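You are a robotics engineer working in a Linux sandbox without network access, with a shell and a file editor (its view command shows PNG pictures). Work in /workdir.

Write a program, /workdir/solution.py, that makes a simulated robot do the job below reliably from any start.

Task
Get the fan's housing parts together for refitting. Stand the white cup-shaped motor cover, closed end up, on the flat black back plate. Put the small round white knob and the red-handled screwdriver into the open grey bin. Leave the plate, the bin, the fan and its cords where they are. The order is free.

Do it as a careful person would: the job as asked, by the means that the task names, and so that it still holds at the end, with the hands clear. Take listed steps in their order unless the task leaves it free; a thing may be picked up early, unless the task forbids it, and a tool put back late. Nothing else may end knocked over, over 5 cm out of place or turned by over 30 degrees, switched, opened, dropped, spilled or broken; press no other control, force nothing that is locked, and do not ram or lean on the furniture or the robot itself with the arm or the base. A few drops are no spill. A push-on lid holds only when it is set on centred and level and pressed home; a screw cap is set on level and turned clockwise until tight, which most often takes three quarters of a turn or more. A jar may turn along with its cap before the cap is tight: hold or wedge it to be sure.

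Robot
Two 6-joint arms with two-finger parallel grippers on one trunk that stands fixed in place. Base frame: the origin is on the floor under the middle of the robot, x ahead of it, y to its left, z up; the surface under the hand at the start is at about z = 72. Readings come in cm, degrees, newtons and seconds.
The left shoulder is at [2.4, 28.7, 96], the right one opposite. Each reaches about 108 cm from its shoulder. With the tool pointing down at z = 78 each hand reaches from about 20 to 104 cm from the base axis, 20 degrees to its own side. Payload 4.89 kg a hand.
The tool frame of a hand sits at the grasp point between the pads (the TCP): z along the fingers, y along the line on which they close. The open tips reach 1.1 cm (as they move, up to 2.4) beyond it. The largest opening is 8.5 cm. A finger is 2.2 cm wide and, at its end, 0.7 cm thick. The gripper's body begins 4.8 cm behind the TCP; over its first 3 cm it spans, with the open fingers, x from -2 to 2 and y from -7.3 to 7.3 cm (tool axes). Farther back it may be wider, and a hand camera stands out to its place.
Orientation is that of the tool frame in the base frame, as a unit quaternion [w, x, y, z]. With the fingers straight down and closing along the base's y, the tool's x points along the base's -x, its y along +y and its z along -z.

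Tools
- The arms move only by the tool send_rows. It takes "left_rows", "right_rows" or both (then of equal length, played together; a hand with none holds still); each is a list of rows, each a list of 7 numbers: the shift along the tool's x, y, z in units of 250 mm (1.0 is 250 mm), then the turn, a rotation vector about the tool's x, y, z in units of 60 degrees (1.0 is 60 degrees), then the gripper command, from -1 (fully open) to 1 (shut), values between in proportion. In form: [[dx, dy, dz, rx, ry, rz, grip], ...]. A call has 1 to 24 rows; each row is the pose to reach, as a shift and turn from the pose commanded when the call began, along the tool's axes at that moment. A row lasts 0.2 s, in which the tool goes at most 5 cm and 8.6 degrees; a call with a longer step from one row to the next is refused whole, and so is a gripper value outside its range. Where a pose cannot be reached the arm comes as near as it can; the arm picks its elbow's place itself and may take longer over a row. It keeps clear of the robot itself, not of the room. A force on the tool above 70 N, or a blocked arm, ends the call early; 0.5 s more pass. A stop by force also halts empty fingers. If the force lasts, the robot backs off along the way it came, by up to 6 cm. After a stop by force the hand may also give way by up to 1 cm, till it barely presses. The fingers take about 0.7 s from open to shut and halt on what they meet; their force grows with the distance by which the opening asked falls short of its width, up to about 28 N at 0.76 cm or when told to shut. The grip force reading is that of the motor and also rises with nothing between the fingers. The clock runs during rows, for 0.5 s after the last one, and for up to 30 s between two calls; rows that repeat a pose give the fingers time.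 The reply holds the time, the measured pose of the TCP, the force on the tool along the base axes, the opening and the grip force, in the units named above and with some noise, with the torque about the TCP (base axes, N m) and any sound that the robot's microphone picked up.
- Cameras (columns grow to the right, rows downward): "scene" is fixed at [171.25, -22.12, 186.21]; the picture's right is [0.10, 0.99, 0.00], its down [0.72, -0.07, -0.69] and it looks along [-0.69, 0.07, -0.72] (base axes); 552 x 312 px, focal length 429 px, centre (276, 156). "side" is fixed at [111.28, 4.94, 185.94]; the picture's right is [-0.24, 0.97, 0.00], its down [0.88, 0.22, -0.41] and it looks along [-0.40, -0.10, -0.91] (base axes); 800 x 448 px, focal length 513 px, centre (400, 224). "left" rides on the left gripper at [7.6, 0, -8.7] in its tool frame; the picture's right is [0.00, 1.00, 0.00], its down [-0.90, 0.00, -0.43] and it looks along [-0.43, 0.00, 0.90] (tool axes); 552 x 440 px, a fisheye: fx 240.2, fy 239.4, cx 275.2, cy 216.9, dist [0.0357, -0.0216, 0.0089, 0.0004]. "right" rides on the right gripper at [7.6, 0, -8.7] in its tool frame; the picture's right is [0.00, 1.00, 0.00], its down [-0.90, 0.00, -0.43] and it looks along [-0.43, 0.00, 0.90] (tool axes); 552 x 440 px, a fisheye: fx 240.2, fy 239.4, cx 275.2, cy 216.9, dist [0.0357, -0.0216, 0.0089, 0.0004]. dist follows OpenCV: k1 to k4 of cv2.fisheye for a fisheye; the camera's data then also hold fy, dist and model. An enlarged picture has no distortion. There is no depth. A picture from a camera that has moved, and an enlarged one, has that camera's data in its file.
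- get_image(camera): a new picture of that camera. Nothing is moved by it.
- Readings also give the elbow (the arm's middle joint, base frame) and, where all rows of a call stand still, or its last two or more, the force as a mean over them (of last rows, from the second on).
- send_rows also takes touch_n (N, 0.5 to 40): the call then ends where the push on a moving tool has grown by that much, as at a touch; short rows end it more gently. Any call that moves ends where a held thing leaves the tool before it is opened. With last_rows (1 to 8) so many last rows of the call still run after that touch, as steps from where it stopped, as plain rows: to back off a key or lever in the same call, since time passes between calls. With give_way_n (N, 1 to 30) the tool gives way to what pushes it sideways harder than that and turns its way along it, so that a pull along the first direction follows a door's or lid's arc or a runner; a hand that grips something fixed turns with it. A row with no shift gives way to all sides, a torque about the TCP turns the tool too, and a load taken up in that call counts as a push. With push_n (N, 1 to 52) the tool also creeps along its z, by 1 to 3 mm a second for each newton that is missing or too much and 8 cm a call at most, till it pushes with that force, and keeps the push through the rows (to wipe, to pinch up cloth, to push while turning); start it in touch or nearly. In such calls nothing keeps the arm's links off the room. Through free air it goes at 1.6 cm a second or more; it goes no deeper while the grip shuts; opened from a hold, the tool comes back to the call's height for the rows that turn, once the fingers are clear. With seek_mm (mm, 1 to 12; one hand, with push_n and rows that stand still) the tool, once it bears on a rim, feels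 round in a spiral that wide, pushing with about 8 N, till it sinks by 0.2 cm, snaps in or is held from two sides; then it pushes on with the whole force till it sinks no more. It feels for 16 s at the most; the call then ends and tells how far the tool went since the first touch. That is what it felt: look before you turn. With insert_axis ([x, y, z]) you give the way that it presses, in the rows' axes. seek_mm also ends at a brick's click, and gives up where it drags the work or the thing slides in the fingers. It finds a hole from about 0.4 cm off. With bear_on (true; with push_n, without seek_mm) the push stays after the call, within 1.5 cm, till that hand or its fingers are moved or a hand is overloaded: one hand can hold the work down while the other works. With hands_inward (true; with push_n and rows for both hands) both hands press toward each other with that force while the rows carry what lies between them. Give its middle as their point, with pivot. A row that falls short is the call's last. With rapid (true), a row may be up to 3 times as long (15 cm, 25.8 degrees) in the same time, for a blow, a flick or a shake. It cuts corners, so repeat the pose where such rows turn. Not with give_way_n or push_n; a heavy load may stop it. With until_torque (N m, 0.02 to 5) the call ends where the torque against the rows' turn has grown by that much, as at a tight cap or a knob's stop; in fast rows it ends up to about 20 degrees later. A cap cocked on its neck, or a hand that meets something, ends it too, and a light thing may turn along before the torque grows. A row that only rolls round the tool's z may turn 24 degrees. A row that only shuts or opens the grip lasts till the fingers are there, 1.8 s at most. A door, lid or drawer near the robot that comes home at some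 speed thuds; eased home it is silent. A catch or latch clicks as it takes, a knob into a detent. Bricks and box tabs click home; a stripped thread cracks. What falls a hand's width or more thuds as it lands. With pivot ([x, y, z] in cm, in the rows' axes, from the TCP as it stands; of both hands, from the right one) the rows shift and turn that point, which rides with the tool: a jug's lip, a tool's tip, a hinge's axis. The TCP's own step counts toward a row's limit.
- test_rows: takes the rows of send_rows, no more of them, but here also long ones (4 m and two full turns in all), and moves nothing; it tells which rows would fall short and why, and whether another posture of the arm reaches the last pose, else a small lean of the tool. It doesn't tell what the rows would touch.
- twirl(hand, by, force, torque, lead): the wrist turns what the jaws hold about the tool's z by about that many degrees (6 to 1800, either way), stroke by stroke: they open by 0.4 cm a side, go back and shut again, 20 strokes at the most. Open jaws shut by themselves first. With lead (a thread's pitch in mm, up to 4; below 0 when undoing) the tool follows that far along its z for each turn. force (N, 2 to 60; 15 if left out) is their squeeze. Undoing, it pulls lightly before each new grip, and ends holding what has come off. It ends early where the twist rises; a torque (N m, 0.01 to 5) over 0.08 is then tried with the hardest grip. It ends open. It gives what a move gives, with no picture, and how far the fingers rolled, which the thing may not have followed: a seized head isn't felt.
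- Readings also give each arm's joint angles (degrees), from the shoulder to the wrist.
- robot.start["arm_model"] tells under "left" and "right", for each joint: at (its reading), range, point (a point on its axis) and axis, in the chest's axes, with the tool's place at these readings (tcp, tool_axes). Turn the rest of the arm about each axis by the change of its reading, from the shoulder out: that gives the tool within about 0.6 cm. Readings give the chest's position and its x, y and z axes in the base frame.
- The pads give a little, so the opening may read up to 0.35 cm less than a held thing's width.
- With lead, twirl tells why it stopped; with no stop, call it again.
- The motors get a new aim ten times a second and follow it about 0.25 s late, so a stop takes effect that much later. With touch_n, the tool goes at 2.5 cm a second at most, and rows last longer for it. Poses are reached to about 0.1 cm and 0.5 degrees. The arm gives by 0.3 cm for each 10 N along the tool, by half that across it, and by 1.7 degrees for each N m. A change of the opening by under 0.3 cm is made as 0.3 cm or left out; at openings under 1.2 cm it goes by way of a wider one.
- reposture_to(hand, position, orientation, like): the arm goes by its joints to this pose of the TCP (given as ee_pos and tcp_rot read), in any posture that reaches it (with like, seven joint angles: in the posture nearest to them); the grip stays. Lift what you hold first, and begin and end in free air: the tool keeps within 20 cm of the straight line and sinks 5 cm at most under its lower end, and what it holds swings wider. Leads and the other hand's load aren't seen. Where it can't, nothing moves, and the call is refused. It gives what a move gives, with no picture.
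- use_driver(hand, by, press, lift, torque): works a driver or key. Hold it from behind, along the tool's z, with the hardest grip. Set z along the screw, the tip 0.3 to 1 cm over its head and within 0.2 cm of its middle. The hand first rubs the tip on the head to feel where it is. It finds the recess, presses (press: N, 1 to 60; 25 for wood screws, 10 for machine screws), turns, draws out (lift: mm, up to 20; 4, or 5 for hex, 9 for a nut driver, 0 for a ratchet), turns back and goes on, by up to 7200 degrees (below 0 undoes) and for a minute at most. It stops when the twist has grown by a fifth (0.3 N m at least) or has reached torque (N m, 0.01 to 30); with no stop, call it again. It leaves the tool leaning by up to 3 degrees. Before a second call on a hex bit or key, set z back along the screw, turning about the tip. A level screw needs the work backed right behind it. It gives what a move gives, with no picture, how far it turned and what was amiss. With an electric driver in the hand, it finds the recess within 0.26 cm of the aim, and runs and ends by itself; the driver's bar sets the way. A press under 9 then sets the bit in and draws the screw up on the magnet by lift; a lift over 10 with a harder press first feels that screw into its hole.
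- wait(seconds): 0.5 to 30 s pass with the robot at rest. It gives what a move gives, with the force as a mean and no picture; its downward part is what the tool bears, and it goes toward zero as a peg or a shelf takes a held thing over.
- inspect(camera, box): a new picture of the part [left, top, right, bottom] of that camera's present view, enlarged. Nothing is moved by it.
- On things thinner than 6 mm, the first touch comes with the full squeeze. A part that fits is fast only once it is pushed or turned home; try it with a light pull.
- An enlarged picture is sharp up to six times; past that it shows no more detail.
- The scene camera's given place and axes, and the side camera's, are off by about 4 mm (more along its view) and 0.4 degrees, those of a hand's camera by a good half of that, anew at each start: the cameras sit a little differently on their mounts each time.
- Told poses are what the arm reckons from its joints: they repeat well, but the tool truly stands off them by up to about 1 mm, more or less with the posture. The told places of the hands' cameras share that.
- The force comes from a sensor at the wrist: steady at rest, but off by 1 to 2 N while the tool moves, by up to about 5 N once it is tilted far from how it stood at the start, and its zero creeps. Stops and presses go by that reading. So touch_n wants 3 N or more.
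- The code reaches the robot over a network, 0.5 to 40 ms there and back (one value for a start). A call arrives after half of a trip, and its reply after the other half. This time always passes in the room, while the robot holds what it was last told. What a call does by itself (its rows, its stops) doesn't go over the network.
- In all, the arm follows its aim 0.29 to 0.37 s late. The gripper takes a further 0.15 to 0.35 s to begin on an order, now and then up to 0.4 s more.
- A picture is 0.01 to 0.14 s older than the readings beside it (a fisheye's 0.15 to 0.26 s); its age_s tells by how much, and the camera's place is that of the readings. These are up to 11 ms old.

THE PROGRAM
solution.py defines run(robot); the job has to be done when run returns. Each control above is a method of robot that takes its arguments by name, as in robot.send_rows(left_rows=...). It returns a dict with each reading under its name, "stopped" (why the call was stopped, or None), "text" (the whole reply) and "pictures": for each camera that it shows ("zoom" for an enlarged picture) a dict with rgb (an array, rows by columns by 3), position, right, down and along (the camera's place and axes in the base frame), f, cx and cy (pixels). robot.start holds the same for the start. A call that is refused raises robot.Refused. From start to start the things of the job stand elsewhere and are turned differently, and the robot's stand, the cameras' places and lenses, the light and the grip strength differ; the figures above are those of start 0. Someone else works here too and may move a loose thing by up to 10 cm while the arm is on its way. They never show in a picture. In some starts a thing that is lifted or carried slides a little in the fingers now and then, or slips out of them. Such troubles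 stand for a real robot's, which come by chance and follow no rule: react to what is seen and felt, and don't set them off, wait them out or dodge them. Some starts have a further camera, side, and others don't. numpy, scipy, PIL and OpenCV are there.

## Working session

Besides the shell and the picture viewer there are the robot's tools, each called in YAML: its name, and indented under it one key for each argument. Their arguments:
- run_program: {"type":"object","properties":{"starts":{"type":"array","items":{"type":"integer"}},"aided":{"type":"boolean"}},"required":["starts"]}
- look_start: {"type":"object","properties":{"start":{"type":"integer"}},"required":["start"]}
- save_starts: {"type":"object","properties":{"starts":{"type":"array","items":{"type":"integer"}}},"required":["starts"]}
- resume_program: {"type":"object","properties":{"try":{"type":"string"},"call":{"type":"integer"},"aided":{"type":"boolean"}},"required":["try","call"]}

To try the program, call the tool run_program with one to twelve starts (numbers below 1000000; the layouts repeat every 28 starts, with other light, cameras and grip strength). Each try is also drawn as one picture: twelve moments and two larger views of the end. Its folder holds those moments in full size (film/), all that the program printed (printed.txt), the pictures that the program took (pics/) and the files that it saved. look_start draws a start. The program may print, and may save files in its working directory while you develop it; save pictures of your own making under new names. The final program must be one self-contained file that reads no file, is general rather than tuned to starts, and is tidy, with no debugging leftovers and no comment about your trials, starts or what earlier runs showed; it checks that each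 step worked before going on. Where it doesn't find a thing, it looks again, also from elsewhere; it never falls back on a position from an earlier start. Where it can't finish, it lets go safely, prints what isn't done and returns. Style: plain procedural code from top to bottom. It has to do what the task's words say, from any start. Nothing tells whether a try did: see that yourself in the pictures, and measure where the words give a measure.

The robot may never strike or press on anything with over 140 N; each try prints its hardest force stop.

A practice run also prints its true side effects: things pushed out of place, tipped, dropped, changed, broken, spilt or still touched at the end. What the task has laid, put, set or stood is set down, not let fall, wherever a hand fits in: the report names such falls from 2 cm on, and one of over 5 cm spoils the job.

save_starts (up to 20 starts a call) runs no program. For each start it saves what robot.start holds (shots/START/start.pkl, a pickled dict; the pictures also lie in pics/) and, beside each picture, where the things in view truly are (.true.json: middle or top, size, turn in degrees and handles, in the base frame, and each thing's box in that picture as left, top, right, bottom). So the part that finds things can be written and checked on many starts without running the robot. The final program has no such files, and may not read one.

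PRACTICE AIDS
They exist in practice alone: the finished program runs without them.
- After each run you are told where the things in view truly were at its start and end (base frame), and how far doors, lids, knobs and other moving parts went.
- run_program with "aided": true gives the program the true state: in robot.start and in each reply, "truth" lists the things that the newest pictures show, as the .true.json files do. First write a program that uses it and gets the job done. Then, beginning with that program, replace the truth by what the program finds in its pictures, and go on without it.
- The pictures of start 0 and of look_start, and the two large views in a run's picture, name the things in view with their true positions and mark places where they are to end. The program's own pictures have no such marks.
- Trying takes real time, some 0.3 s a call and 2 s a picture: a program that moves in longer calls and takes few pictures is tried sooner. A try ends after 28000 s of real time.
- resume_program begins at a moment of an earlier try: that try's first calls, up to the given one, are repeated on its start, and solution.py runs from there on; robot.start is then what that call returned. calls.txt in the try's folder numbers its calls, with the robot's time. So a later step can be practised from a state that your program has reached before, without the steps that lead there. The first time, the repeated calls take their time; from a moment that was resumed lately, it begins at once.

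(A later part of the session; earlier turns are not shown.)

View /workdir/dev/m_scene_0.png

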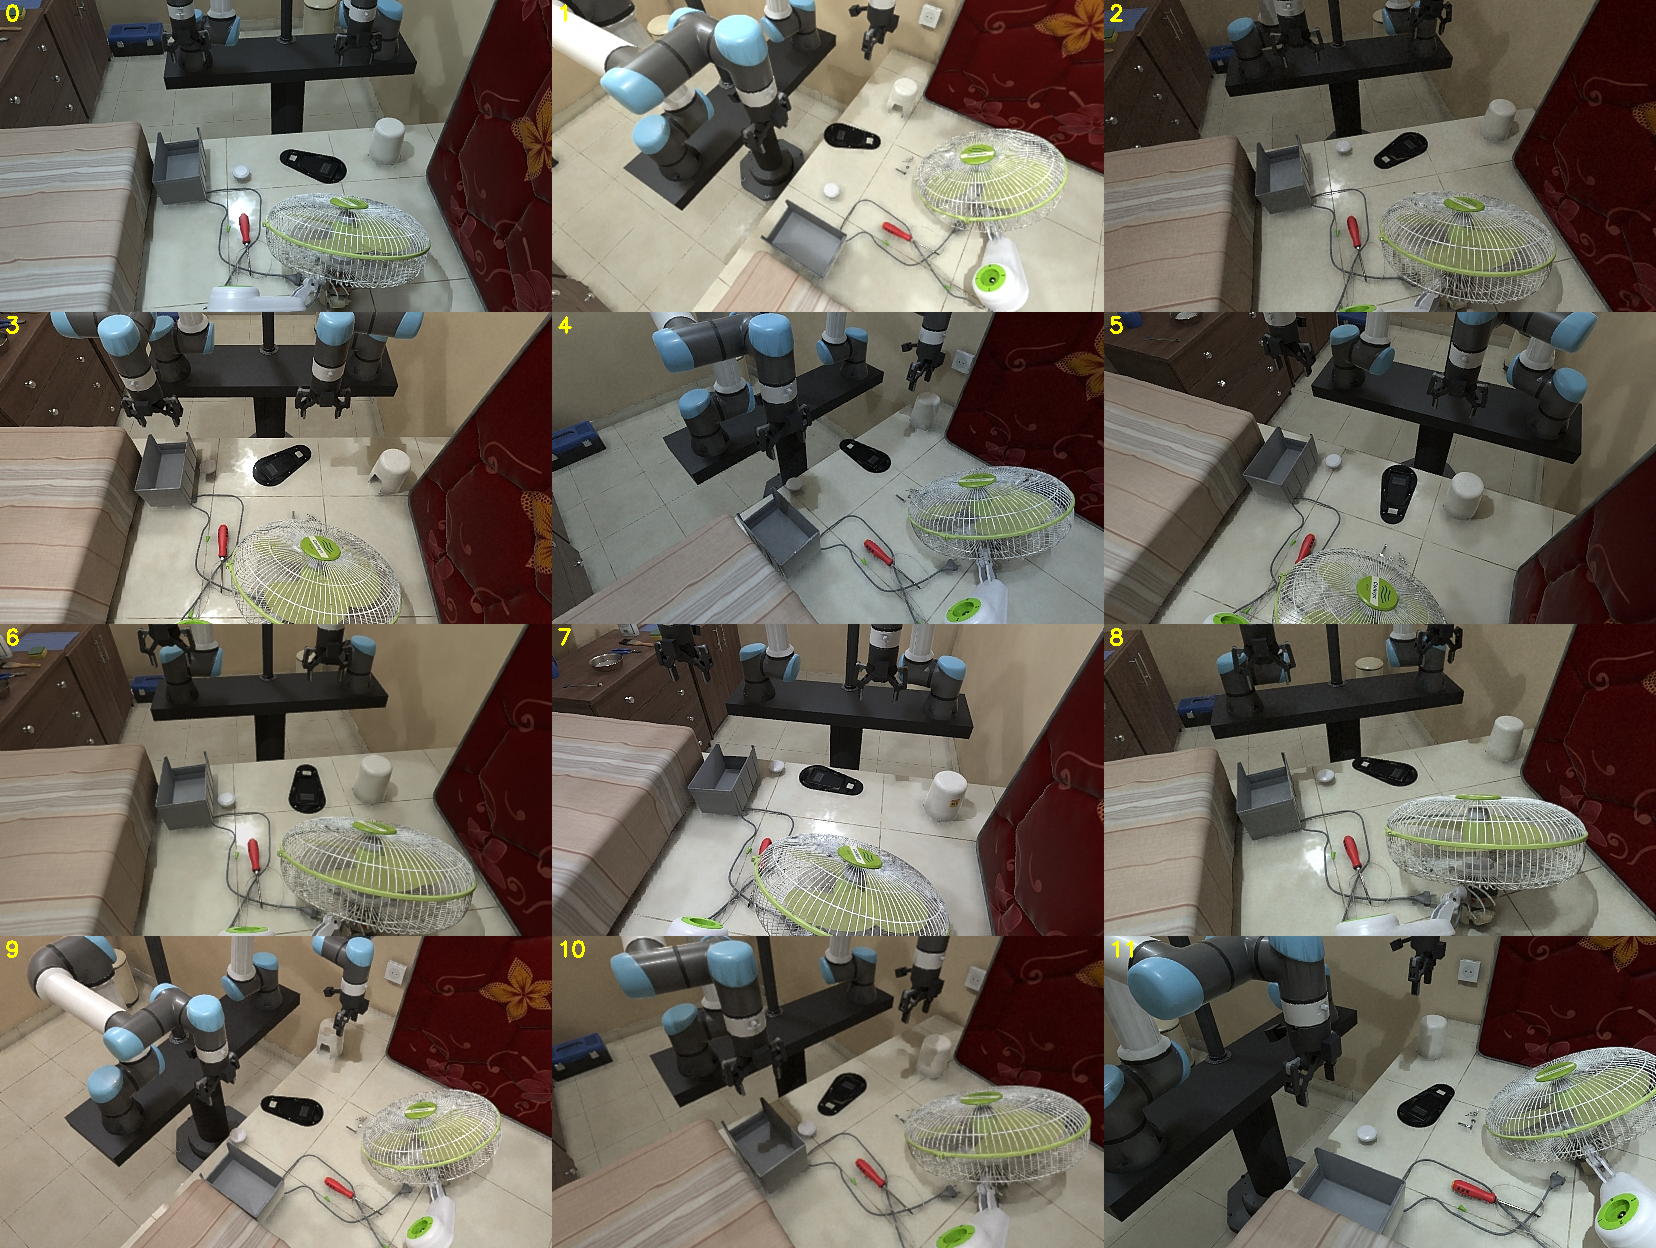

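View /workdir/dev/m_left_0.png

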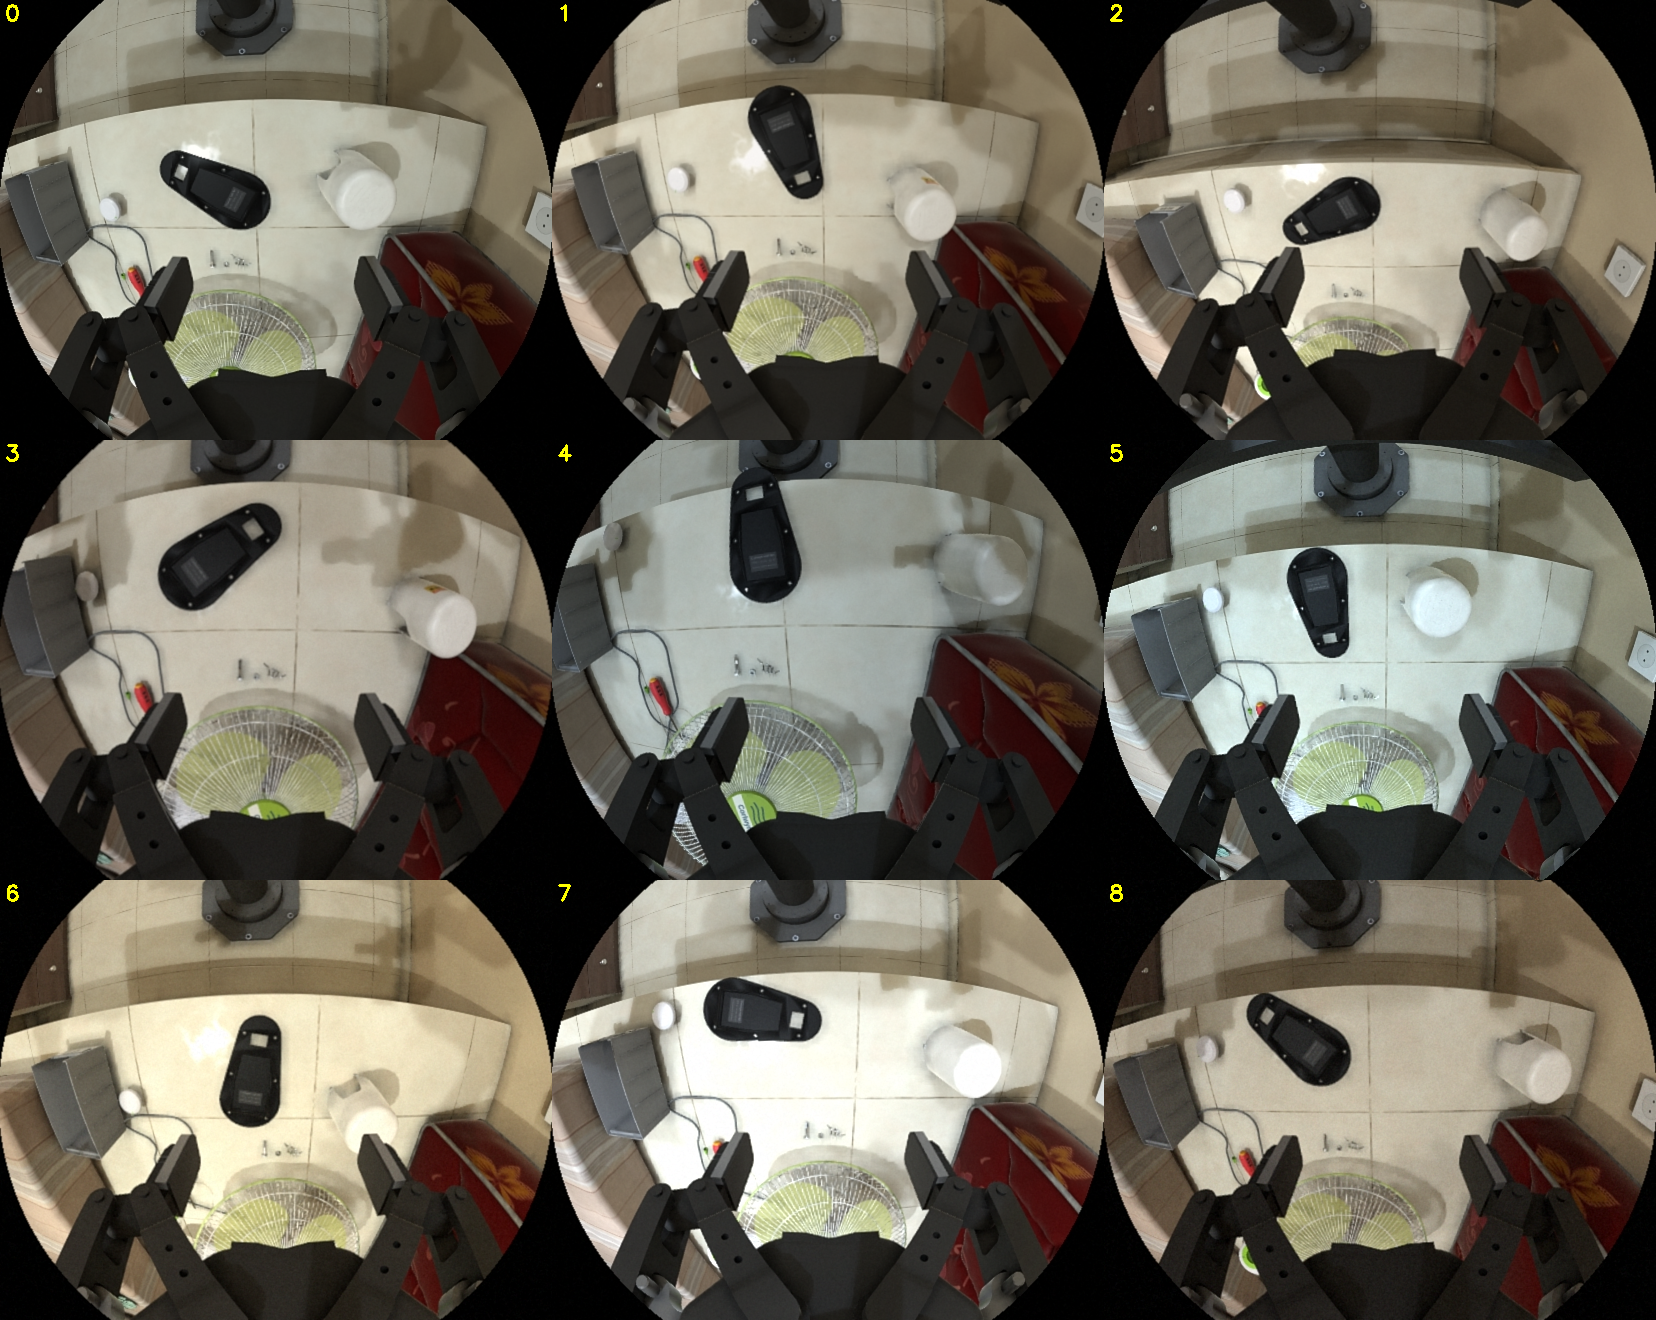

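```bash
cd /workdir; cat > dev/lib0.py <<'E'
import numpy as np, cv2, pickle, math
from scipy.spatial.transform import Rotation as Rot

def q2R(q): return Rot.from_quat([q[1],q[2],q[3],q[0]]).as_matrix()
def R2q(R):
    x,y,z,w=Rot.from_matrix(R).as_quat(); return [w,x,y,z]
DOWN=np.array([[-1.,0,0],[0,1,0],[0,0,-1]])
def Rz(a): return Rot.from_euler('z',a,degrees=True).as_matrix()
def Ry(a): return Rot.from_euler('y',a,degrees=True).as_matrix()
def Rx(a): return Rot.from_euler('x',a,degrees=True).as_matrix()
S={}
def init(robot):
    S['robot']=robot; S['r']=robot.start; S['grip']={'left':-1.,'right':-1.}
def pose(h): return np.array(S['r'][h+'_ee_pos'],float), q2R(S['r'][h+'_tcp_rot'])
def move(h,p,R=None,grip=None,step=4.0,turn=8.0,hold=0,**kw):
    robot=S['robot']
    if grip is not None: S['grip'][h]=grip
    while True:
        p0,R0=pose(h)
        R1=R0 if R is None else R
        d=R0.T@(np.array(p,float)-p0); rv=Rot.from_matrix(R0.T@R1).as_rotvec(degrees=True)
        n=max(1,math.ceil(np.linalg.norm(d)/step),math.ceil(np.linalg.norm(rv)/turn))
        rows=[[*(d*k/n/25),*(rv*k/n/60),S['grip'][h]] for k in range(1,min(n,24)+1)]
        rows+= [rows[-1]]*min(hold,24-len(rows))
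        rows=[[float(v) for v in r] for r in rows]
        S['r']=robot.send_rows(**{h+'_rows':rows},**kw)
        if n<=24 or S['r']['stopped']: break
    return S['r']
def show(h,tag=''):
    r=S['r']; print(tag,r['time'],r[h+'_ee_pos'],r[h+'_tcp_rot'],'F',r[h+'_contact_force'],'T',r[h+'_torque'],'w',r[h+'_gripper_width'],r[h+'_gripper_force'],r[h+'_joint angles'],r['stopped'])
def truth(name):
    t=S['r'].get('truth') or S['robot'].start['truth']
    if isinstance(t,dict): t=t['things']
    for x in t:
        if x['name']==name: return x
E
cat > dev/e1.py <<'E'
def run(robot):
    init(robot)
    print(robot.start.get('truth'))
    c=np.array(truth('motor cover')['centre']); yaw=truth('motor cover')['yaw']
    pl=np.array(truth('back plate')['centre'])
    r=robot.inspect(camera='left',box=[300,130,420,250])
    print(r['text']); print({k:v for k,v in r['pictures']['zoom'].items() if k!='rgb'}, r['pictures']['zoom']['rgb'].shape)
    r=move('left',[c[0],c[1],100],DOWN); show('left'); print(r['text']); print(r.keys(), r.get('pictures',{}).keys())
    robot.get_image(camera='left')
    for cam in ('scene','side'):
        p=robot.start['pictures'][cam]
        d=c-p['position']; u=p['cx']+p['f']*(d@p['right'])/(d@p['along']); v=p['cy']+p['f']*(d@p['down'])/(d@p['along'])
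        r=robot.inspect(camera=cam,box=[int(u-45),int(v-45),int(u+45),int(v+45)])
    move('left',[c[0]-14,c[1]-12,95],DOWN); show('left'); robot.get_image(camera='left')
    R=Rz(40)@Ry(-45)@DOWN
    move('left',[c[0]-14,c[1]-12,84],R); show('left'); robot.get_image(camera='left')
    move('left',[pl[0],pl[1],90],DOWN); show('left'); robot.get_image(camera='left')
    move('left',[pl[0],pl[1]+10,110],DOWN); show('left')
    k=np.array(truth('speed knob')['centre']) if truth('speed knob') else np.array([68.9,-24.8,73.7])
    move('right',[k[0],k[1],100],DOWN); show('right'); robot.get_image(camera='right')
    move('right',[k[0],k[1],88],DOWN); show('right'); robot.get_image(camera='right')
    move('right',[k[0],k[1],105],DOWN); show('right')
    move('right',[67.4,-45.1,100],DOWN); show('right'); robot.get_image(camera='right')
    move('right',[90,-28,100],DOWN); show('right'); robot.get_image(camera='right')
    move('right',[90,-26,88],DOWN); show('right'); robot.get_image(camera='right')
E
cat dev/lib0.py dev/e1.py > solution.py
```

```text
(no output)
```

run_program:
  starts: [0]
  aided: true

```text
start 0: the program ran to its end; ended at 22 s after 23 calls; force stops 0; side effects: none; picture: runs/003_start0/film.png
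truly, at the start (base frame, cm): motor cover middle [63.3, 28.6, 79.3], turned -35.0 degrees; back plate middle [65.6, 1.2, 72.4], turned 150.0 degrees; speed knob middle [68.9, -24.8, 73.7], turned -43.0 degrees; parts bin middle [67.4, -45.1, 78.7], turned -89.0 degrees; cross-head screwdriver middle [97.5, -24.4, 73.3], turned 93.0 degrees
truly, at the end (base frame, cm): motor cover middle [63.3, 28.6, 79.3], turned -35.0 degrees; back plate middle [65.6, 1.2, 72.4], turned 150.0 degrees; speed knob middle [68.9, -24.8, 73.7], turned -43.0 degrees; parts bin middle [67.4, -45.1, 78.7], turned -89.0 degrees; cross-head screwdriver middle [97.5, -24.4, 73.3], turned 93.0 degrees; mains cord middle [95.0, -27.8, 73.1]; swing cord toggle middle [91.1, -30.0, 72.5], turned -98.0 degrees; speed pull cord middle [108.7, -26.6, 73.8]; swing pull cord middle [110.7, -30.9, 75.0]; speed cord toggle middle [114.0, -32.2, 72.5], turned 79.0 degrees; fan plug middle [110.6, -10.8, 72.9], turned -19.0 degrees; pivot bolt middle [83.3, -1.1, 72.5], turned -93.0 degrees; fan base middle [120.8, -24.3, 85.4], turned to 0.0 degrees (shut -8.0, open 25.0); pivot nut middle [85.0, 2.1, 72.3], turned -70.0 degrees; front guard middle [104.3, 2.9, 93.0], turned 18.0 degrees; fan rotor middle [106.5, 2.8, 89.9], turned to 0.0 degrees (shut 0.0, open 360.0)
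truly, parts that move: fan rotor turns from 0 (shut) to 360 (open) degrees: 0 at the start, 0 to 0 on the way, 0 at the end; fan base turns from -8 (shut) to 25 (open) degrees: 0 at the start, 0 to 0 on the way, 0 at the end; swivel neck turns from -40 (shut) to 40 (open) degrees: -24.6 at the start, -24.6 to -24.6 on the way, -24.6 at the end
, 41.3, 137.21]
right_ee_pos: [50.68, -38.17, 110.58]
right_tcp_rot: [0.0, -0.001, 1.0, -0.001]
right_contact_force: [0.1, -0.1, 0.1]
right_torque: [0.02, 0.01, 0.0]
right_gripper_width: 8.52
right_gripper_force: 0.0
right_joint angles: [-12.5, -8.5, 0.0, 103.3, 94.8, 90.1, -12.6]
right_elbow: [0.01, -40.01, 138.0]
left joints allow a turn about the tool's z of: [170.0, -170.0]
chest position: [0.02, 0.01, 95.99]
chest axes: [[1.0, 0.0, -0.0001], [0.0, 1.0, -0.0001], [0.0001, 0.0001, 1.0]]
dict_keys(['stopped', 'text', 'time', 'left_ee_pos', 'left_tcp_rot', 'left_contact_force', 'left_torque', 'left_gripper_width', 'left_gripper_force', 'left_joint angles', 'left_elbow', 'right_ee_pos', 'right_tcp_rot', 'right_contact_force', 'right_torque', 'right_gripper_width', 'right_gripper_force', 'right_joint angles', 'right_elbow', "left joints allow a turn about the tool's z of", 'chest position', 'chest axes', 'truth', 'pictures']) dict_keys([])
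 3.6 [49.31, 16.56, 94.93] [0.002, 0.0, 1.0, 0.003] F [0.5, -0.2, 0.1] T [0.03, 0.07, 0.0] w 8.52 0.1 [15.1, 5.7, 0.0, 113.7, 119.5, 90.3, 15.1] None
 6.0 [49.27, 16.52, 83.95] [0.359, -0.316, 0.869, 0.129] F [0.5, -0.8, 1.0] T [0.02, 0.07, 0.05] w 8.52 0.1 [33.9, 26.7, 0.0, 128.3, 170.6, 132.5, 67.8] None
 8.3 [65.65, 1.33, 89.97] [0.0, -0.002, 1.0, 0.002] F [-0.2, 0.5, -0.4] T [-0.1, -0.02, -0.02] w 8.52 0.1 [23.6, 36.4, 0.0, 77.8, 114.1, 90.2, 23.8] None
 10.3 [65.59, 11.16, 109.93] [0.001, -0.002, 1.0, 0.0] F [0.0, 0.1, -0.2] T [-0.02, -0.01, -0.01] w 8.52 0.0 [15.9, 22.9, 0.0, 68.6, 91.6, 90.1, 16.1] None
 12.4 [68.84, -24.76, 100.01] [-0.001, -0.001, 1.0, -0.002] F [0.7, 0.0, -0.5] T [0.0, 0.08, 0.0] w 8.52 0.1 [3.5, 22.4, 0.0, 83.9, 106.2, 90.2, 3.4] None
 14.0 [69.03, -24.8, 87.99] [0.003, -0.001, 1.0, 0.003] F [0.0, -0.1, 0.2] T [0.01, -0.02, 0.01] w 8.52 0.1 [3.3, 29.1, 0.0, 93.3, 122.7, 89.7, 3.2] None
 15.8 [68.95, -24.8, 105.01] [0.001, 0.003, 1.0, -0.001] F [0.3, 0.4, 0.1] T [-0.06, 0.05, 0.0] w 8.52 0.0 [3.5, 20.9, 0.0, 78.6, 99.6, 90.1, 3.9] None
 17.7 [67.42, -45.05, 100.01] [-0.003, -0.001, 1.0, 0.002] F [0.1, 0.4, 0.1] T [-0.09, 0.03, 0.0] w 8.52 0.1 [-15.4, 17.7, 0.0, 90.4, 107.6, 90.0, -15.6] None
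 20.1 [89.91, -27.97, 99.89] [-0.002, -0.001, 1.0, -0.002] F [1.0, 0.7, 0.2] T [-0.12, 0.12, 0.02] w 8.52 0.1 [0.4, 55.6, 0.0, 28.3, 83.8, 90.1, 0.3] None
 21.6 [90.06, -26.06, 88.03] [0.002, -0.001, 1.0, -0.001] F [0.7, 0.4, 0.4] T [-0.07, 0.11, 0.02] w 8.52 0.0 [1.8, 57.4, 0.0, 42.3, 99.9, 90.1, 1.7] None
```

```bash
cd /workdir; ls -R runs/003_start0; head -c 5000 runs/003_start0/printed.txt; cat runs/003_start0/calls.txt; cat > dev/tile.py <<'E'
import sys,cv2,numpy as np
out=sys.argv[1]; cols=int(sys.argv[2]); fs=sys.argv[3:]
ims=[cv2.imread(f) for f in fs]
W,H=552,440
o=[]
for f,im in zip(fs,ims):
    s=min(W/im.shape[1],H/im.shape[0]); im=cv2.resize(im,None,fx=s,fy=s,interpolation=cv2.INTER_AREA) if s!=1 else im
    c=np.zeros((H,W,3),np.uint8); c[:im.shape[0],:im.shape[1]]=im[:H,:W]
    t=f.split('/'); cv2.putText(c,(t[1] if len(t)>2 else '')+' '+t[-1],(3,14),0,0.45,(0,255,255),1); o.append(c)
while len(o)%cols: o.append(o[0]*0)
cv2.imwrite(out,np.vstack([np.hstack(o[i:i+cols]) for i in range(0,len(o),cols)]))
E
python3 dev/tile.py dev/t.png 3 $(ls runs/003_start0/pics/*.png | grep -v 000_)
```

```text
runs/003_start0:
calls.txt
film
film.png
pics
printed.txt
solution.py

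runs/003_start0/film:
00_0s.png
01_0s.png
02_6s.png
03_6s.png
04_6s.png
05_12s.png
06_12s.png
07_18s.png
08_18s.png
09_18s.png
10_22s.png
11_22s.png

runs/003_start0/pics:
000_left.json
000_left.png
000_right.json
000_right.png
000_scene.json
000_scene.png
000_side.json
000_side.png
001_zoom.json
001_zoom.png
003_left.json
003_left.png
004_zoom.json
004_zoom.png
005_zoom.json
005_zoom.png
007_left.json
007_left.png
010_left.json
010_left.png
012_left.json
012_left.png
016_right.json
016_right.png
018_right.json
018_right.png
022_right.json
022_right.png
024_right.json
024_right.png
026_right.json
026_right.png
[{'name': 'motor cover', 'centre': [63.3, 28.6, 79.3], 'size': [11.8, 11.5, 14.6], 'yaw': -35.0, 'tilt': 0, 'foot_top_z': [72.0, 86.5]}, {'name': 'back plate', 'centre': [65.6, 1.2, 72.4], 'size': [13.4, 25.5, 0.9], 'yaw': 150.0, 'tilt': 0, 'foot_top_z': [72.0, 72.9]}, {'name': 'speed knob', 'centre': [68.9, -24.8, 73.7], 'size': [6.2, 6.2, 3.5], 'yaw': -43.0, 'tilt': 0, 'foot_top_z': [72.0, 75.5], 'handles': [[68.9, -24.8, 74.8]]}, {'name': 'parts bin', 'centre': [67.4, -45.1, 78.7], 'size': [15.0, 23.5, 12.5], 'yaw': -89.0, 'tilt': 4, 'foot_top_z': [72.0, 85.4], 'handles': [[56.0, -45.4, 78.9]]}, {'name': 'cross-head screwdriver', 'centre': [97.5, -24.4, 73.3], 'size': [3.1, 3.1, 21.8], 'yaw': 93.0, 'tilt': 93, 'foot_top_z': [71.2, 75.4]}]
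3.77 times; it has an f, cx and cy of its own
{'position': array([ 49.99,  14.03, 119.24]), 'right': array([ 0.0017,  1.    , -0.0033]), 'down': array([ 9.031e-01, -1.000e-04,  4.294e-01]), 'along': array([ 0.4294, -0.0038, -0.9031]), 'f': 905.3, 'cx': -94.4, 'cy': 399.3, 'age_s': 0.172} (552, 552, 3)
 1.8 [63.32, 28.67, 100.01] [-0.001, 0.001, 1.0, -0.003] F [0.4, -0.2, -0.5] T [0.04, 0.04, 0.0] w 8.52 0.0 [-0.2, 14.1, 0.0, 95.3, 109.3, 89.7, -0.3] None
time: 1.8
left_ee_pos: [63.32, 28.67, 100.01]
left_tcp_rot: [-0.001, 0.001, 1.0, -0.003]
left_contact_force: [0.4, -0.2, -0.5]
left_torque: [0.04, 0.04, 0.0]
left_gripper_width: 8.52
left_gripper_force: 0.0
left_joint angles: [-0.2, 14.1, 0.0, 95.3, 109.3, 89.7, -0.3]
left_elbow: [16.32, 41.3, 137.21]
right_ee_pos: [50.68, -38.17, 110.58]
right_tcp_rot: [0.0, -0.001, 1.0, -0.001]
right_contact_force: [0.1, -0.1, 0.1]
right_torque: [0.02, 0.01, 0.0]
right_gripper_width: 8.52
right_gripper_force: 0.0
right_joint angles: [-12.5, -8.5, 0.0, 103.3, 94.8, 90.1, -12.6]
right_elbow: [0.01, -40.01, 138.0]
left joints allow a turn about the tool's z of: [170.0, -170.0]
chest position: [0.02, 0.01, 95.99]
chest axes: [[1.0, 0.0, -0.0001], [0.0, 1.0, -0.0001], [0.0001, 0.0001, 1.0]]
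dict_keys(['stopped', 'text', 'time', 'left_ee_pos', 'left_tcp_rot', 'left_contact_force', 'left_torque', 'left_gripper_width', 'left_gripper_force', 'left_joint angles', 'left_elbow', 'right_ee_pos', 'right_tcp_rot', 'right_contact_force', 'right_torque', 'right_gripper_width', 'right_gripper_force', 'right_joint angles', 'right_elbow', "left joints allow a turn about the tool's z of", 'chest position', 'chest axes', 'truth', 'pictures']) dict_keys([])
 3.6 [49.31, 16.56, 94.93] [0.002, 0.0, 1.0, 0.003] F [0.5, -0.2, 0.1] T [0.03, 0.07, 0.0] w 8.52 0.1 [15.1, 5.7, 0.0, 113.7, 119.5, 90.3, 15.1] None
 6.0 [49.27, 16.52, 83.95] [0.359, -0.316, 0.869, 0.129] F [0.5, -0.8, 1.0] T [0.02, 0.07, 0.05] w 8.52 0.1 [33.9, 26.7, 0.0, 128.3, 170.6, 132.5, 67.8] None
 8.3 [65.65, 1.33, 89.97] [0.0, -0.002, 1.0, 0.002] F [-0.2, 0.5, -0.4] T [-0.1, -0.02, -0.02] w 8.52 0.1 [23.6, 36.4, 0.0, 77.8, 114.1, 90.2, 23.8] None
 10.3 [65.59, 11.16, 109.93] [0.001, -0.002, 1.0, 0.0] F [0.0, 0.1, -0.2] T [-0.02, -0.01, -0.01] w 8.52 0.0 [15.9, 22.9, 0.0, 68.6, 91.6, 90.1, 16.1] None
 12.4 [68.84, -24.76, 100.01] [-0.001, -0.001, 1.0, -0.002] F [0.7, 0.0, -0.5] T [0.0, 0.08, 0.0] w 8.52 0.1 [3.5, 22.4, 0.0, 83.9, 106.2, 90.2, 3.4] None
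 14.0 [69.03, -24.8, 87.99] [0.003, -0.001, 1.0, 0.003] F [0.0, -0.1, 0.2] T [0.01, -0.02, 0.01] w 8.52 0.1 [3.3, 29.1, 0.0, 93.3, 122.7, 89.7, 3.2] None
 15.8 [68.95, -24.8, 105.01] [0.001, 0.003, 1.0, -0.001] F [0.3, 0.4, 0.1] T [-0.06, 0.05, 0.0] w 8.52 0.0 [3.5, 20.9, 0.0, 78.6, 99.6, 90.1, 3.9] None
 17.7 [67.42, -45.05, 100.01] [-0.003, -0.001, 1.0, 0.002] F [0.1, 0.4, 0.1] T [-0.09, 0.03, 0.0] w 8.52 0.1 [-15.4, 17.7, 0.0, 90.4, 107.6, 90.0, -15.6] None
 20.1 [89.91, -27.97, 99.89] [-0.002, -0.001, 1.0, -0.002] F [1.0, 0.7, 0.2] T [-0.12, 0.12, 0.02] w 8.52 0.1 [0.4, 55.6, 0.0, 28.3, 83.8, 90.1, 0.3] None
 21.6 [90.06, -26.06, 88.03] [0.002, -0.001, 1.0, -0.001] F [0.7, 0.4, 0.4] T [-0.07, 0.11, 0.02] w 8.52 0.0 [1.8, 57.4, 0.0, 42.3, 99.9, 90.1, 1.7] None
1 0.1 s inspect
2 1.8 s send_rows
3 1.8 s get_image
4 1.9 s inspect
5 1.9 s inspect
6 3.6 s send_rows
7 3.6 s get_image
8 6.0 s send_rows
9 6.0 s get_image
10 8.3 s send_rows
11 8.4 s get_image
12 10.3 s send_rows
13 12.4 s send_rows
14 12.5 s get_image
15 14.0 s send_rows
16 14.0 s get_image
17 15.8 s send_rows
18 17.7 s send_rows
19 17.7 s get_image
20 20.1 s send_rows
21 20.1 s get_image
22 21.6 s send_rows
23 21.6 s get_image
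```

View /workdir/dev/t.png

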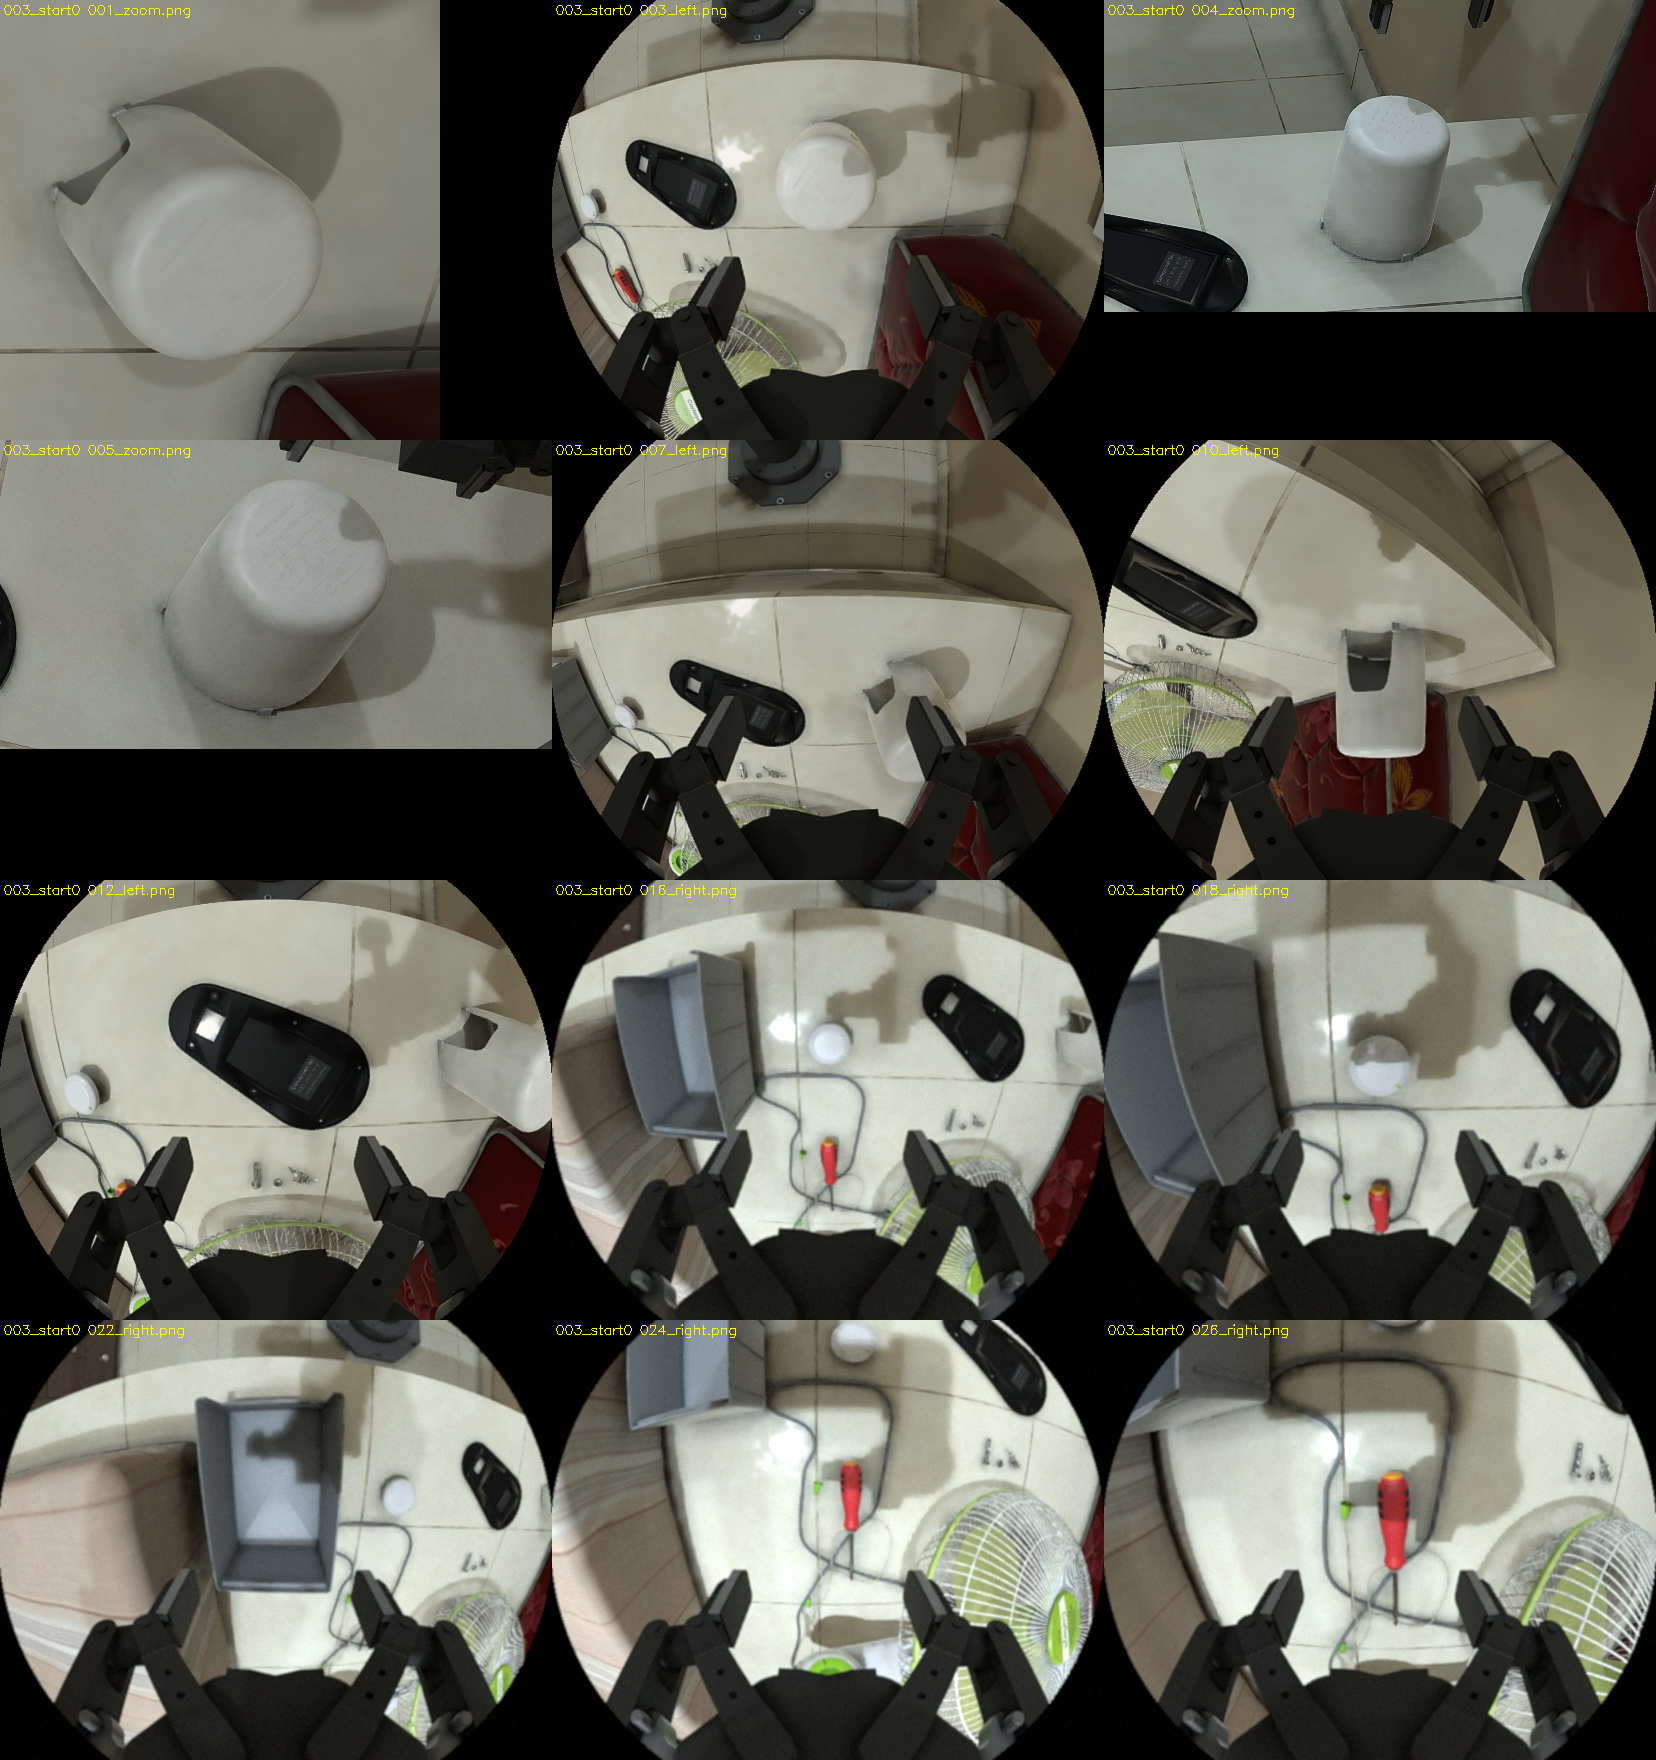

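```bash
cd /workdir; cat >> dev/lib0.py <<'E'
def project(c,P):
    d=np.asarray(P,float)-c['position']; x=d@c['right']; y=d@c['down']; z=d@c['along']
    if c.get('model')=='fisheye':
        r=np.hypot(x,y)+1e-9; t=np.arctan2(r,z); k=c['dist']
        td=t*(1+k[0]*t**2+k[1]*t**4+k[2]*t**6+k[3]*t**8)
        return np.stack([c['cx']+c['f']*td*x/r,c['cy']+c['fy']*td*y/r],-1)
    return np.stack([c['cx']+c['f']*x/z,c['cy']+c.get('fy',c['f'])*y/z],-1)
SHOTS={}
def snap(name,cam,P=None,rad=10):
    robot=S['robot']
    c=robot.get_image(camera=cam)['pictures'][cam]
    SHOTS[name]=c
    if P is not None:
        u,v=project(c,P); s=c['f']*rad/np.linalg.norm(np.array(P)-c['position'])
        H,W=c['rgb'].shape[:2]
        z=robot.inspect(camera=cam,box=[int(max(0,u-s)),int(max(0,v-s)),int(min(W,u+s)),int(min(H,v+s))])['pictures']['zoom']
        SHOTS[name+'z']=z
    pickle.dump(SHOTS,open('shots.pkl','wb'))
def aim(h,campos,target,up):
    a=np.array(target,float)-campos; a/=np.linalg.norm(a)
    r=np.cross(a,up); r/=np.linalg.norm(r); d=np.cross(a,r)
    Ct=np.array([[0,1,0],[-.903,0,-.43],[-.43,0,.903]]).T
    R=Rot.from_matrix(np.c_[r,d,a]@Ct.T).as_matrix()
    return np.array(campos)-R@np.array([7.6,0,-8.7]),R
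E
cat > dev/e2.py <<'E'
def run(robot):
    init(robot)
    T={t['name']:np.array(t['centre']) for t in robot.start['truth']}
    b=T['parts bin']; c=T['motor cover']; k=T['speed knob']
    for i,(off) in enumerate([(0,0,42),(-22,0,36),(16,3,38),(-3,26,32),(-20,22,25)]):
        p,R=aim('right',b+off,b,[-1,0,0] if i not in (1,4) else [-1,0,0]); move('right',p,R,hold=2); show('right'); snap(f'bin{i}','right',b,16)
    p,R=aim('right',k+(-14,6,20),k,[-1,0,0]); move('right',p,R,hold=2); show('right'); snap('knob0','right',k,6)
    move('right',[50,-20,112],DOWN); 
    s=b+(25,20.7,-5.4)
    p,R=aim('right',s+(-8,-2,34),s,[-1,0,0]); move('right',p,R,hold=2); show('right'); snap('sd0','right',s+(4,0,0),16)
    move('right',[50,-14,100],DOWN,hold=2); show('right')
    # look at the right hand with the left camera
    p,R=aim('left',np.array([48,22,108.]),[48,-14,106],[0,0,1]); move('left',[55,25,112],DOWN)
    R=Rz(-90)@DOWN; move('left',[55,25,112],Rz(90)@DOWN); 
    p,R=aim('left',np.array([48,22,108.]),[48,-14,106],[0,0,-1]); print(p,R)
    p,R=aim('left',np.array([48,22,108.]),[48,-14,106],[0,0,1]); print(p,R)
    move('left',[55,25,112],Rz(-90)@DOWN); move('left',[48,14,105],Rz(-90)@Ry(-55)@DOWN,hold=2); show('left'); snap('hand0','left',[48,-14,106],14)
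    move('right',[50,-14,100],Rz(90)@DOWN,grip=0.27,hold=4); show('right'); snap('hand1','left',[50,-14,106],14)
    move('right',[50,-14,100],Rz(90)@DOWN,grip=-0.45,hold=4); show('right'); snap('hand2','left',[50,-14,106],14)
    move('right',[50,-30,110],DOWN,grip=-1)
    move('left',[55,25,112],DOWN)
    for i,off in enumerate([(-26,-16,10),(-20,0,32),(-12,-25,22)]):
        p,R=aim('left',c+off,c,[0,0,-1]); move('left',p,R,hold=2); show('left'); snap(f'cov{i}','left',c,10)
E
cat dev/lib0.py dev/e2.py > solution.py
```

```text
(no output)
```

run_program:
  starts: [0]
  aided: true

```text
start 0: the program ran to its end; ended at 55 s after 46 calls; force stops 0; side effects: none; picture: runs/004_start0/film.png
truly, at the start (base frame, cm): motor cover middle [63.3, 28.6, 79.3], turned -35.0 degrees; back plate middle [65.6, 1.2, 72.4], turned 150.0 degrees; speed knob middle [68.9, -24.8, 73.7], turned -43.0 degrees; parts bin middle [67.4, -45.1, 78.7], turned -89.0 degrees; cross-head screwdriver middle [97.5, -24.4, 73.3], turned 93.0 degrees
truly, at the end (base frame, cm): motor cover middle [63.3, 28.6, 79.3], turned -35.0 degrees; back plate middle [65.6, 1.2, 72.4], turned 150.0 degrees; speed knob middle [68.9, -24.8, 73.7], turned -43.0 degrees; parts bin middle [67.4, -45.1, 78.7], turned -89.0 degrees; cross-head screwdriver middle [97.5, -24.4, 73.3], turned 93.0 degrees; plate screw middle [82.4, 4.0, 72.2], turned 133.0 degrees; plate screw middle [84.5, 5.5, 72.2], turned 75.0 degrees; pivot bolt middle [83.3, -1.1, 72.5], turned -93.0 degrees; pivot nut middle [85.0, 2.1, 72.3], turned -70.0 degrees
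truly, parts that move: fan rotor turns from 0 (shut) to 360 (open) degrees: 0 at the start, 0 to 0 on the way, 0 at the end; fan base turns from -8 (shut) to 25 (open) degrees: 0 at the start, 0 to 0 on the way, 0 at the end; swivel neck turns from -40 (shut) to 40 (open) degrees: -24.6 at the start, -24.6 to -24.6 on the way, -24.6 at the end
01, 0.976, 0.001] F [0.2, -0.2, 0.8] T [0.02, -0.05, -0.03] w 8.52 0.0 [-12.7, 37.6, 0.0, 43.7, 56.4, 95.4, -11.6] None
 4.6 [53.89, -45.07, 106.82] [0.052, 0.0, 0.999, -0.001] F [0.9, 0.1, 0.5] T [-0.01, 0.15, 0.01] w 8.52 0.0 [-20.9, -6.5, 0.0, 108.7, 107.8, 88.0, -20.8] None
 6.9 [75.22, -43.54, 105.69] [-0.299, 0.011, 0.954, -0.028] F [-0.6, 0.1, 0.9] T [0.01, -0.17, -0.02] w 8.52 0.0 [-9.6, 62.1, 0.0, 5.1, 33.0, 98.1, -5.7] None
 9.3 [68.3, -25.91, 102.23] [-0.175, 0.061, 0.926, -0.33] F [0.8, -0.8, 1.5] T [0.21, -0.04, -0.09] w 8.52 0.1 [13.1, 42.5, 0.0, 50.4, 58.8, 119.4, 29.9] None
 11.3 [55.77, -28.3, 97.78] [0.043, -0.014, 0.934, -0.355] F [1.3, 0.1, 1.3] T [0.09, 0.15, -0.07] w 8.52 0.1 [18.1, 14.6, 0.0, 105.6, 111.1, 131.0, 19.8] None
 13.3 [63.71, -20.86, 86.57] [0.072, -0.01, 0.987, -0.141] F [0.3, 0.0, 0.7] T [-0.01, 0.06, 0.02] w 8.52 0.0 [14.5, 27.1, 0.0, 102.6, 133.9, 107.7, 12.7] None
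 18.7 [87.6, -25.39, 97.92] [-0.098, -0.004, 0.995, 0.03] F [0.7, -0.1, 0.1] T [-0.01, 0.09, -0.01] w 8.52 0.0 [1.2, 68.5, 0.0, 3.8, 60.9, 86.4, 0.4] None
 22.1 [49.99, -13.99, 100.17] [-0.002, 0.0, 1.0, -0.001] F [0.5, 0.3, 0.2] T [-0.05, 0.06, 0.01] w 8.52 0.1 [17.6, 5.2, 0.0, 105.6, 110.5, 90.0, 17.6] None
[ 48.          10.72160326 110.49955333] [[ 0.          1.          0.        ]
 [ 0.47935333  0.         -0.87762201]
 [-0.87762201  0.         -0.47935333]]
[ 48.          11.06788237 104.2665292 ] [[ 0.         -1.          0.        ]
 [ 0.37918994  0.         -0.92531886]
 [ 0.92531886  0.          0.37918994]]
 34.5 [48.05, 14.06, 105.03] [0.324, 0.63, 0.627, -0.325] F [-0.7, 0.3, 0.0] T [-0.02, -0.04, 0.12] w 8.52 0.0 [-7.2, -5.6, 0.0, 122.2, 106.4, 36.0, -102.5] None
 38.5 [50.0, -14.01, 99.96] [-0.001, 0.708, -0.706, -0.001] F [0.7, 0.0, 0.1] T [0.0, 0.11, 0.01] w 3.08 0.0 [17.5, 5.2, 0.0, 106.0, 111.2, 89.9, -72.6] None
 40.3 [50.0, -14.01, 99.96] [-0.001, 0.708, -0.706, -0.001] F [0.4, -0.1, 0.2] T [0.02, 0.07, 0.0] w 6.21 0.0 [17.5, 5.2, 0.0, 106.0, 111.2, 89.9, -72.6] None
 49.4 [47.03, 18.59, 88.85] [0.377, -0.251, 0.885, 0.106] F [0.4, -0.6, 0.6] T [0.02, 0.04, 0.05] w 8.52 0.0 [32.4, 17.6, 0.0, 135.7, 177.8, 130.3, 55.0] None
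 52.0 [51.87, 28.65, 103.51] [0.058, 0.003, 0.998, 0.001] F [0.0, -0.6, -0.3] T [0.06, 0.0, -0.01] w 8.52 0.1 [0.0, -5.7, 0.0, 113.3, 114.2, 90.2, -0.3] None
 55.0 [56.01, 13.14, 96.79] [0.19, -0.52, 0.824, 0.121] F [0.4, -0.1, 0.4] T [-0.03, 0.07, -0.03] w 8.52 0.1 [27.2, 17.9, 0.0, 99.0, 116.0, 116.0, 92.0] None
```

```bash
cd /workdir; ls runs/004_start0; cat > dev/dump.py <<'E'
import pickle,sys,cv2,numpy as np
S=pickle.load(open(sys.argv[1],'rb')); names=sys.argv[3:] or list(S); cols=int(sys.argv[2])
o=[]
for n in names:
    im=S[n]['rgb'][...,::-1]; c=np.zeros((552,552,3),np.uint8); c[:im.shape[0],:im.shape[1]]=im[:552,:552]
    for t in range(0,552,50):
        cv2.line(c,(t,0),(t,5),(0,255,255)); cv2.line(c,(0,t),(5,t),(0,255,255))
    cv2.putText(c,n,(8,20),0,0.5,(0,255,255),1); o.append(c)
while len(o)%cols: o.append(o[0]*0)
cv2.imwrite('dev/t.png',np.vstack([np.hstack(o[i:i+cols]) for i in range(0,len(o),cols)]))
E
python3 dev/dump.py runs/004_start0/shots.pkl 3 bin0z bin1z bin2z bin3z bin4z knob0z sd0z hand0z hand1z
```

```text
calls.txt
film
film.png
pics
printed.txt
shots.pkl
solution.py
```

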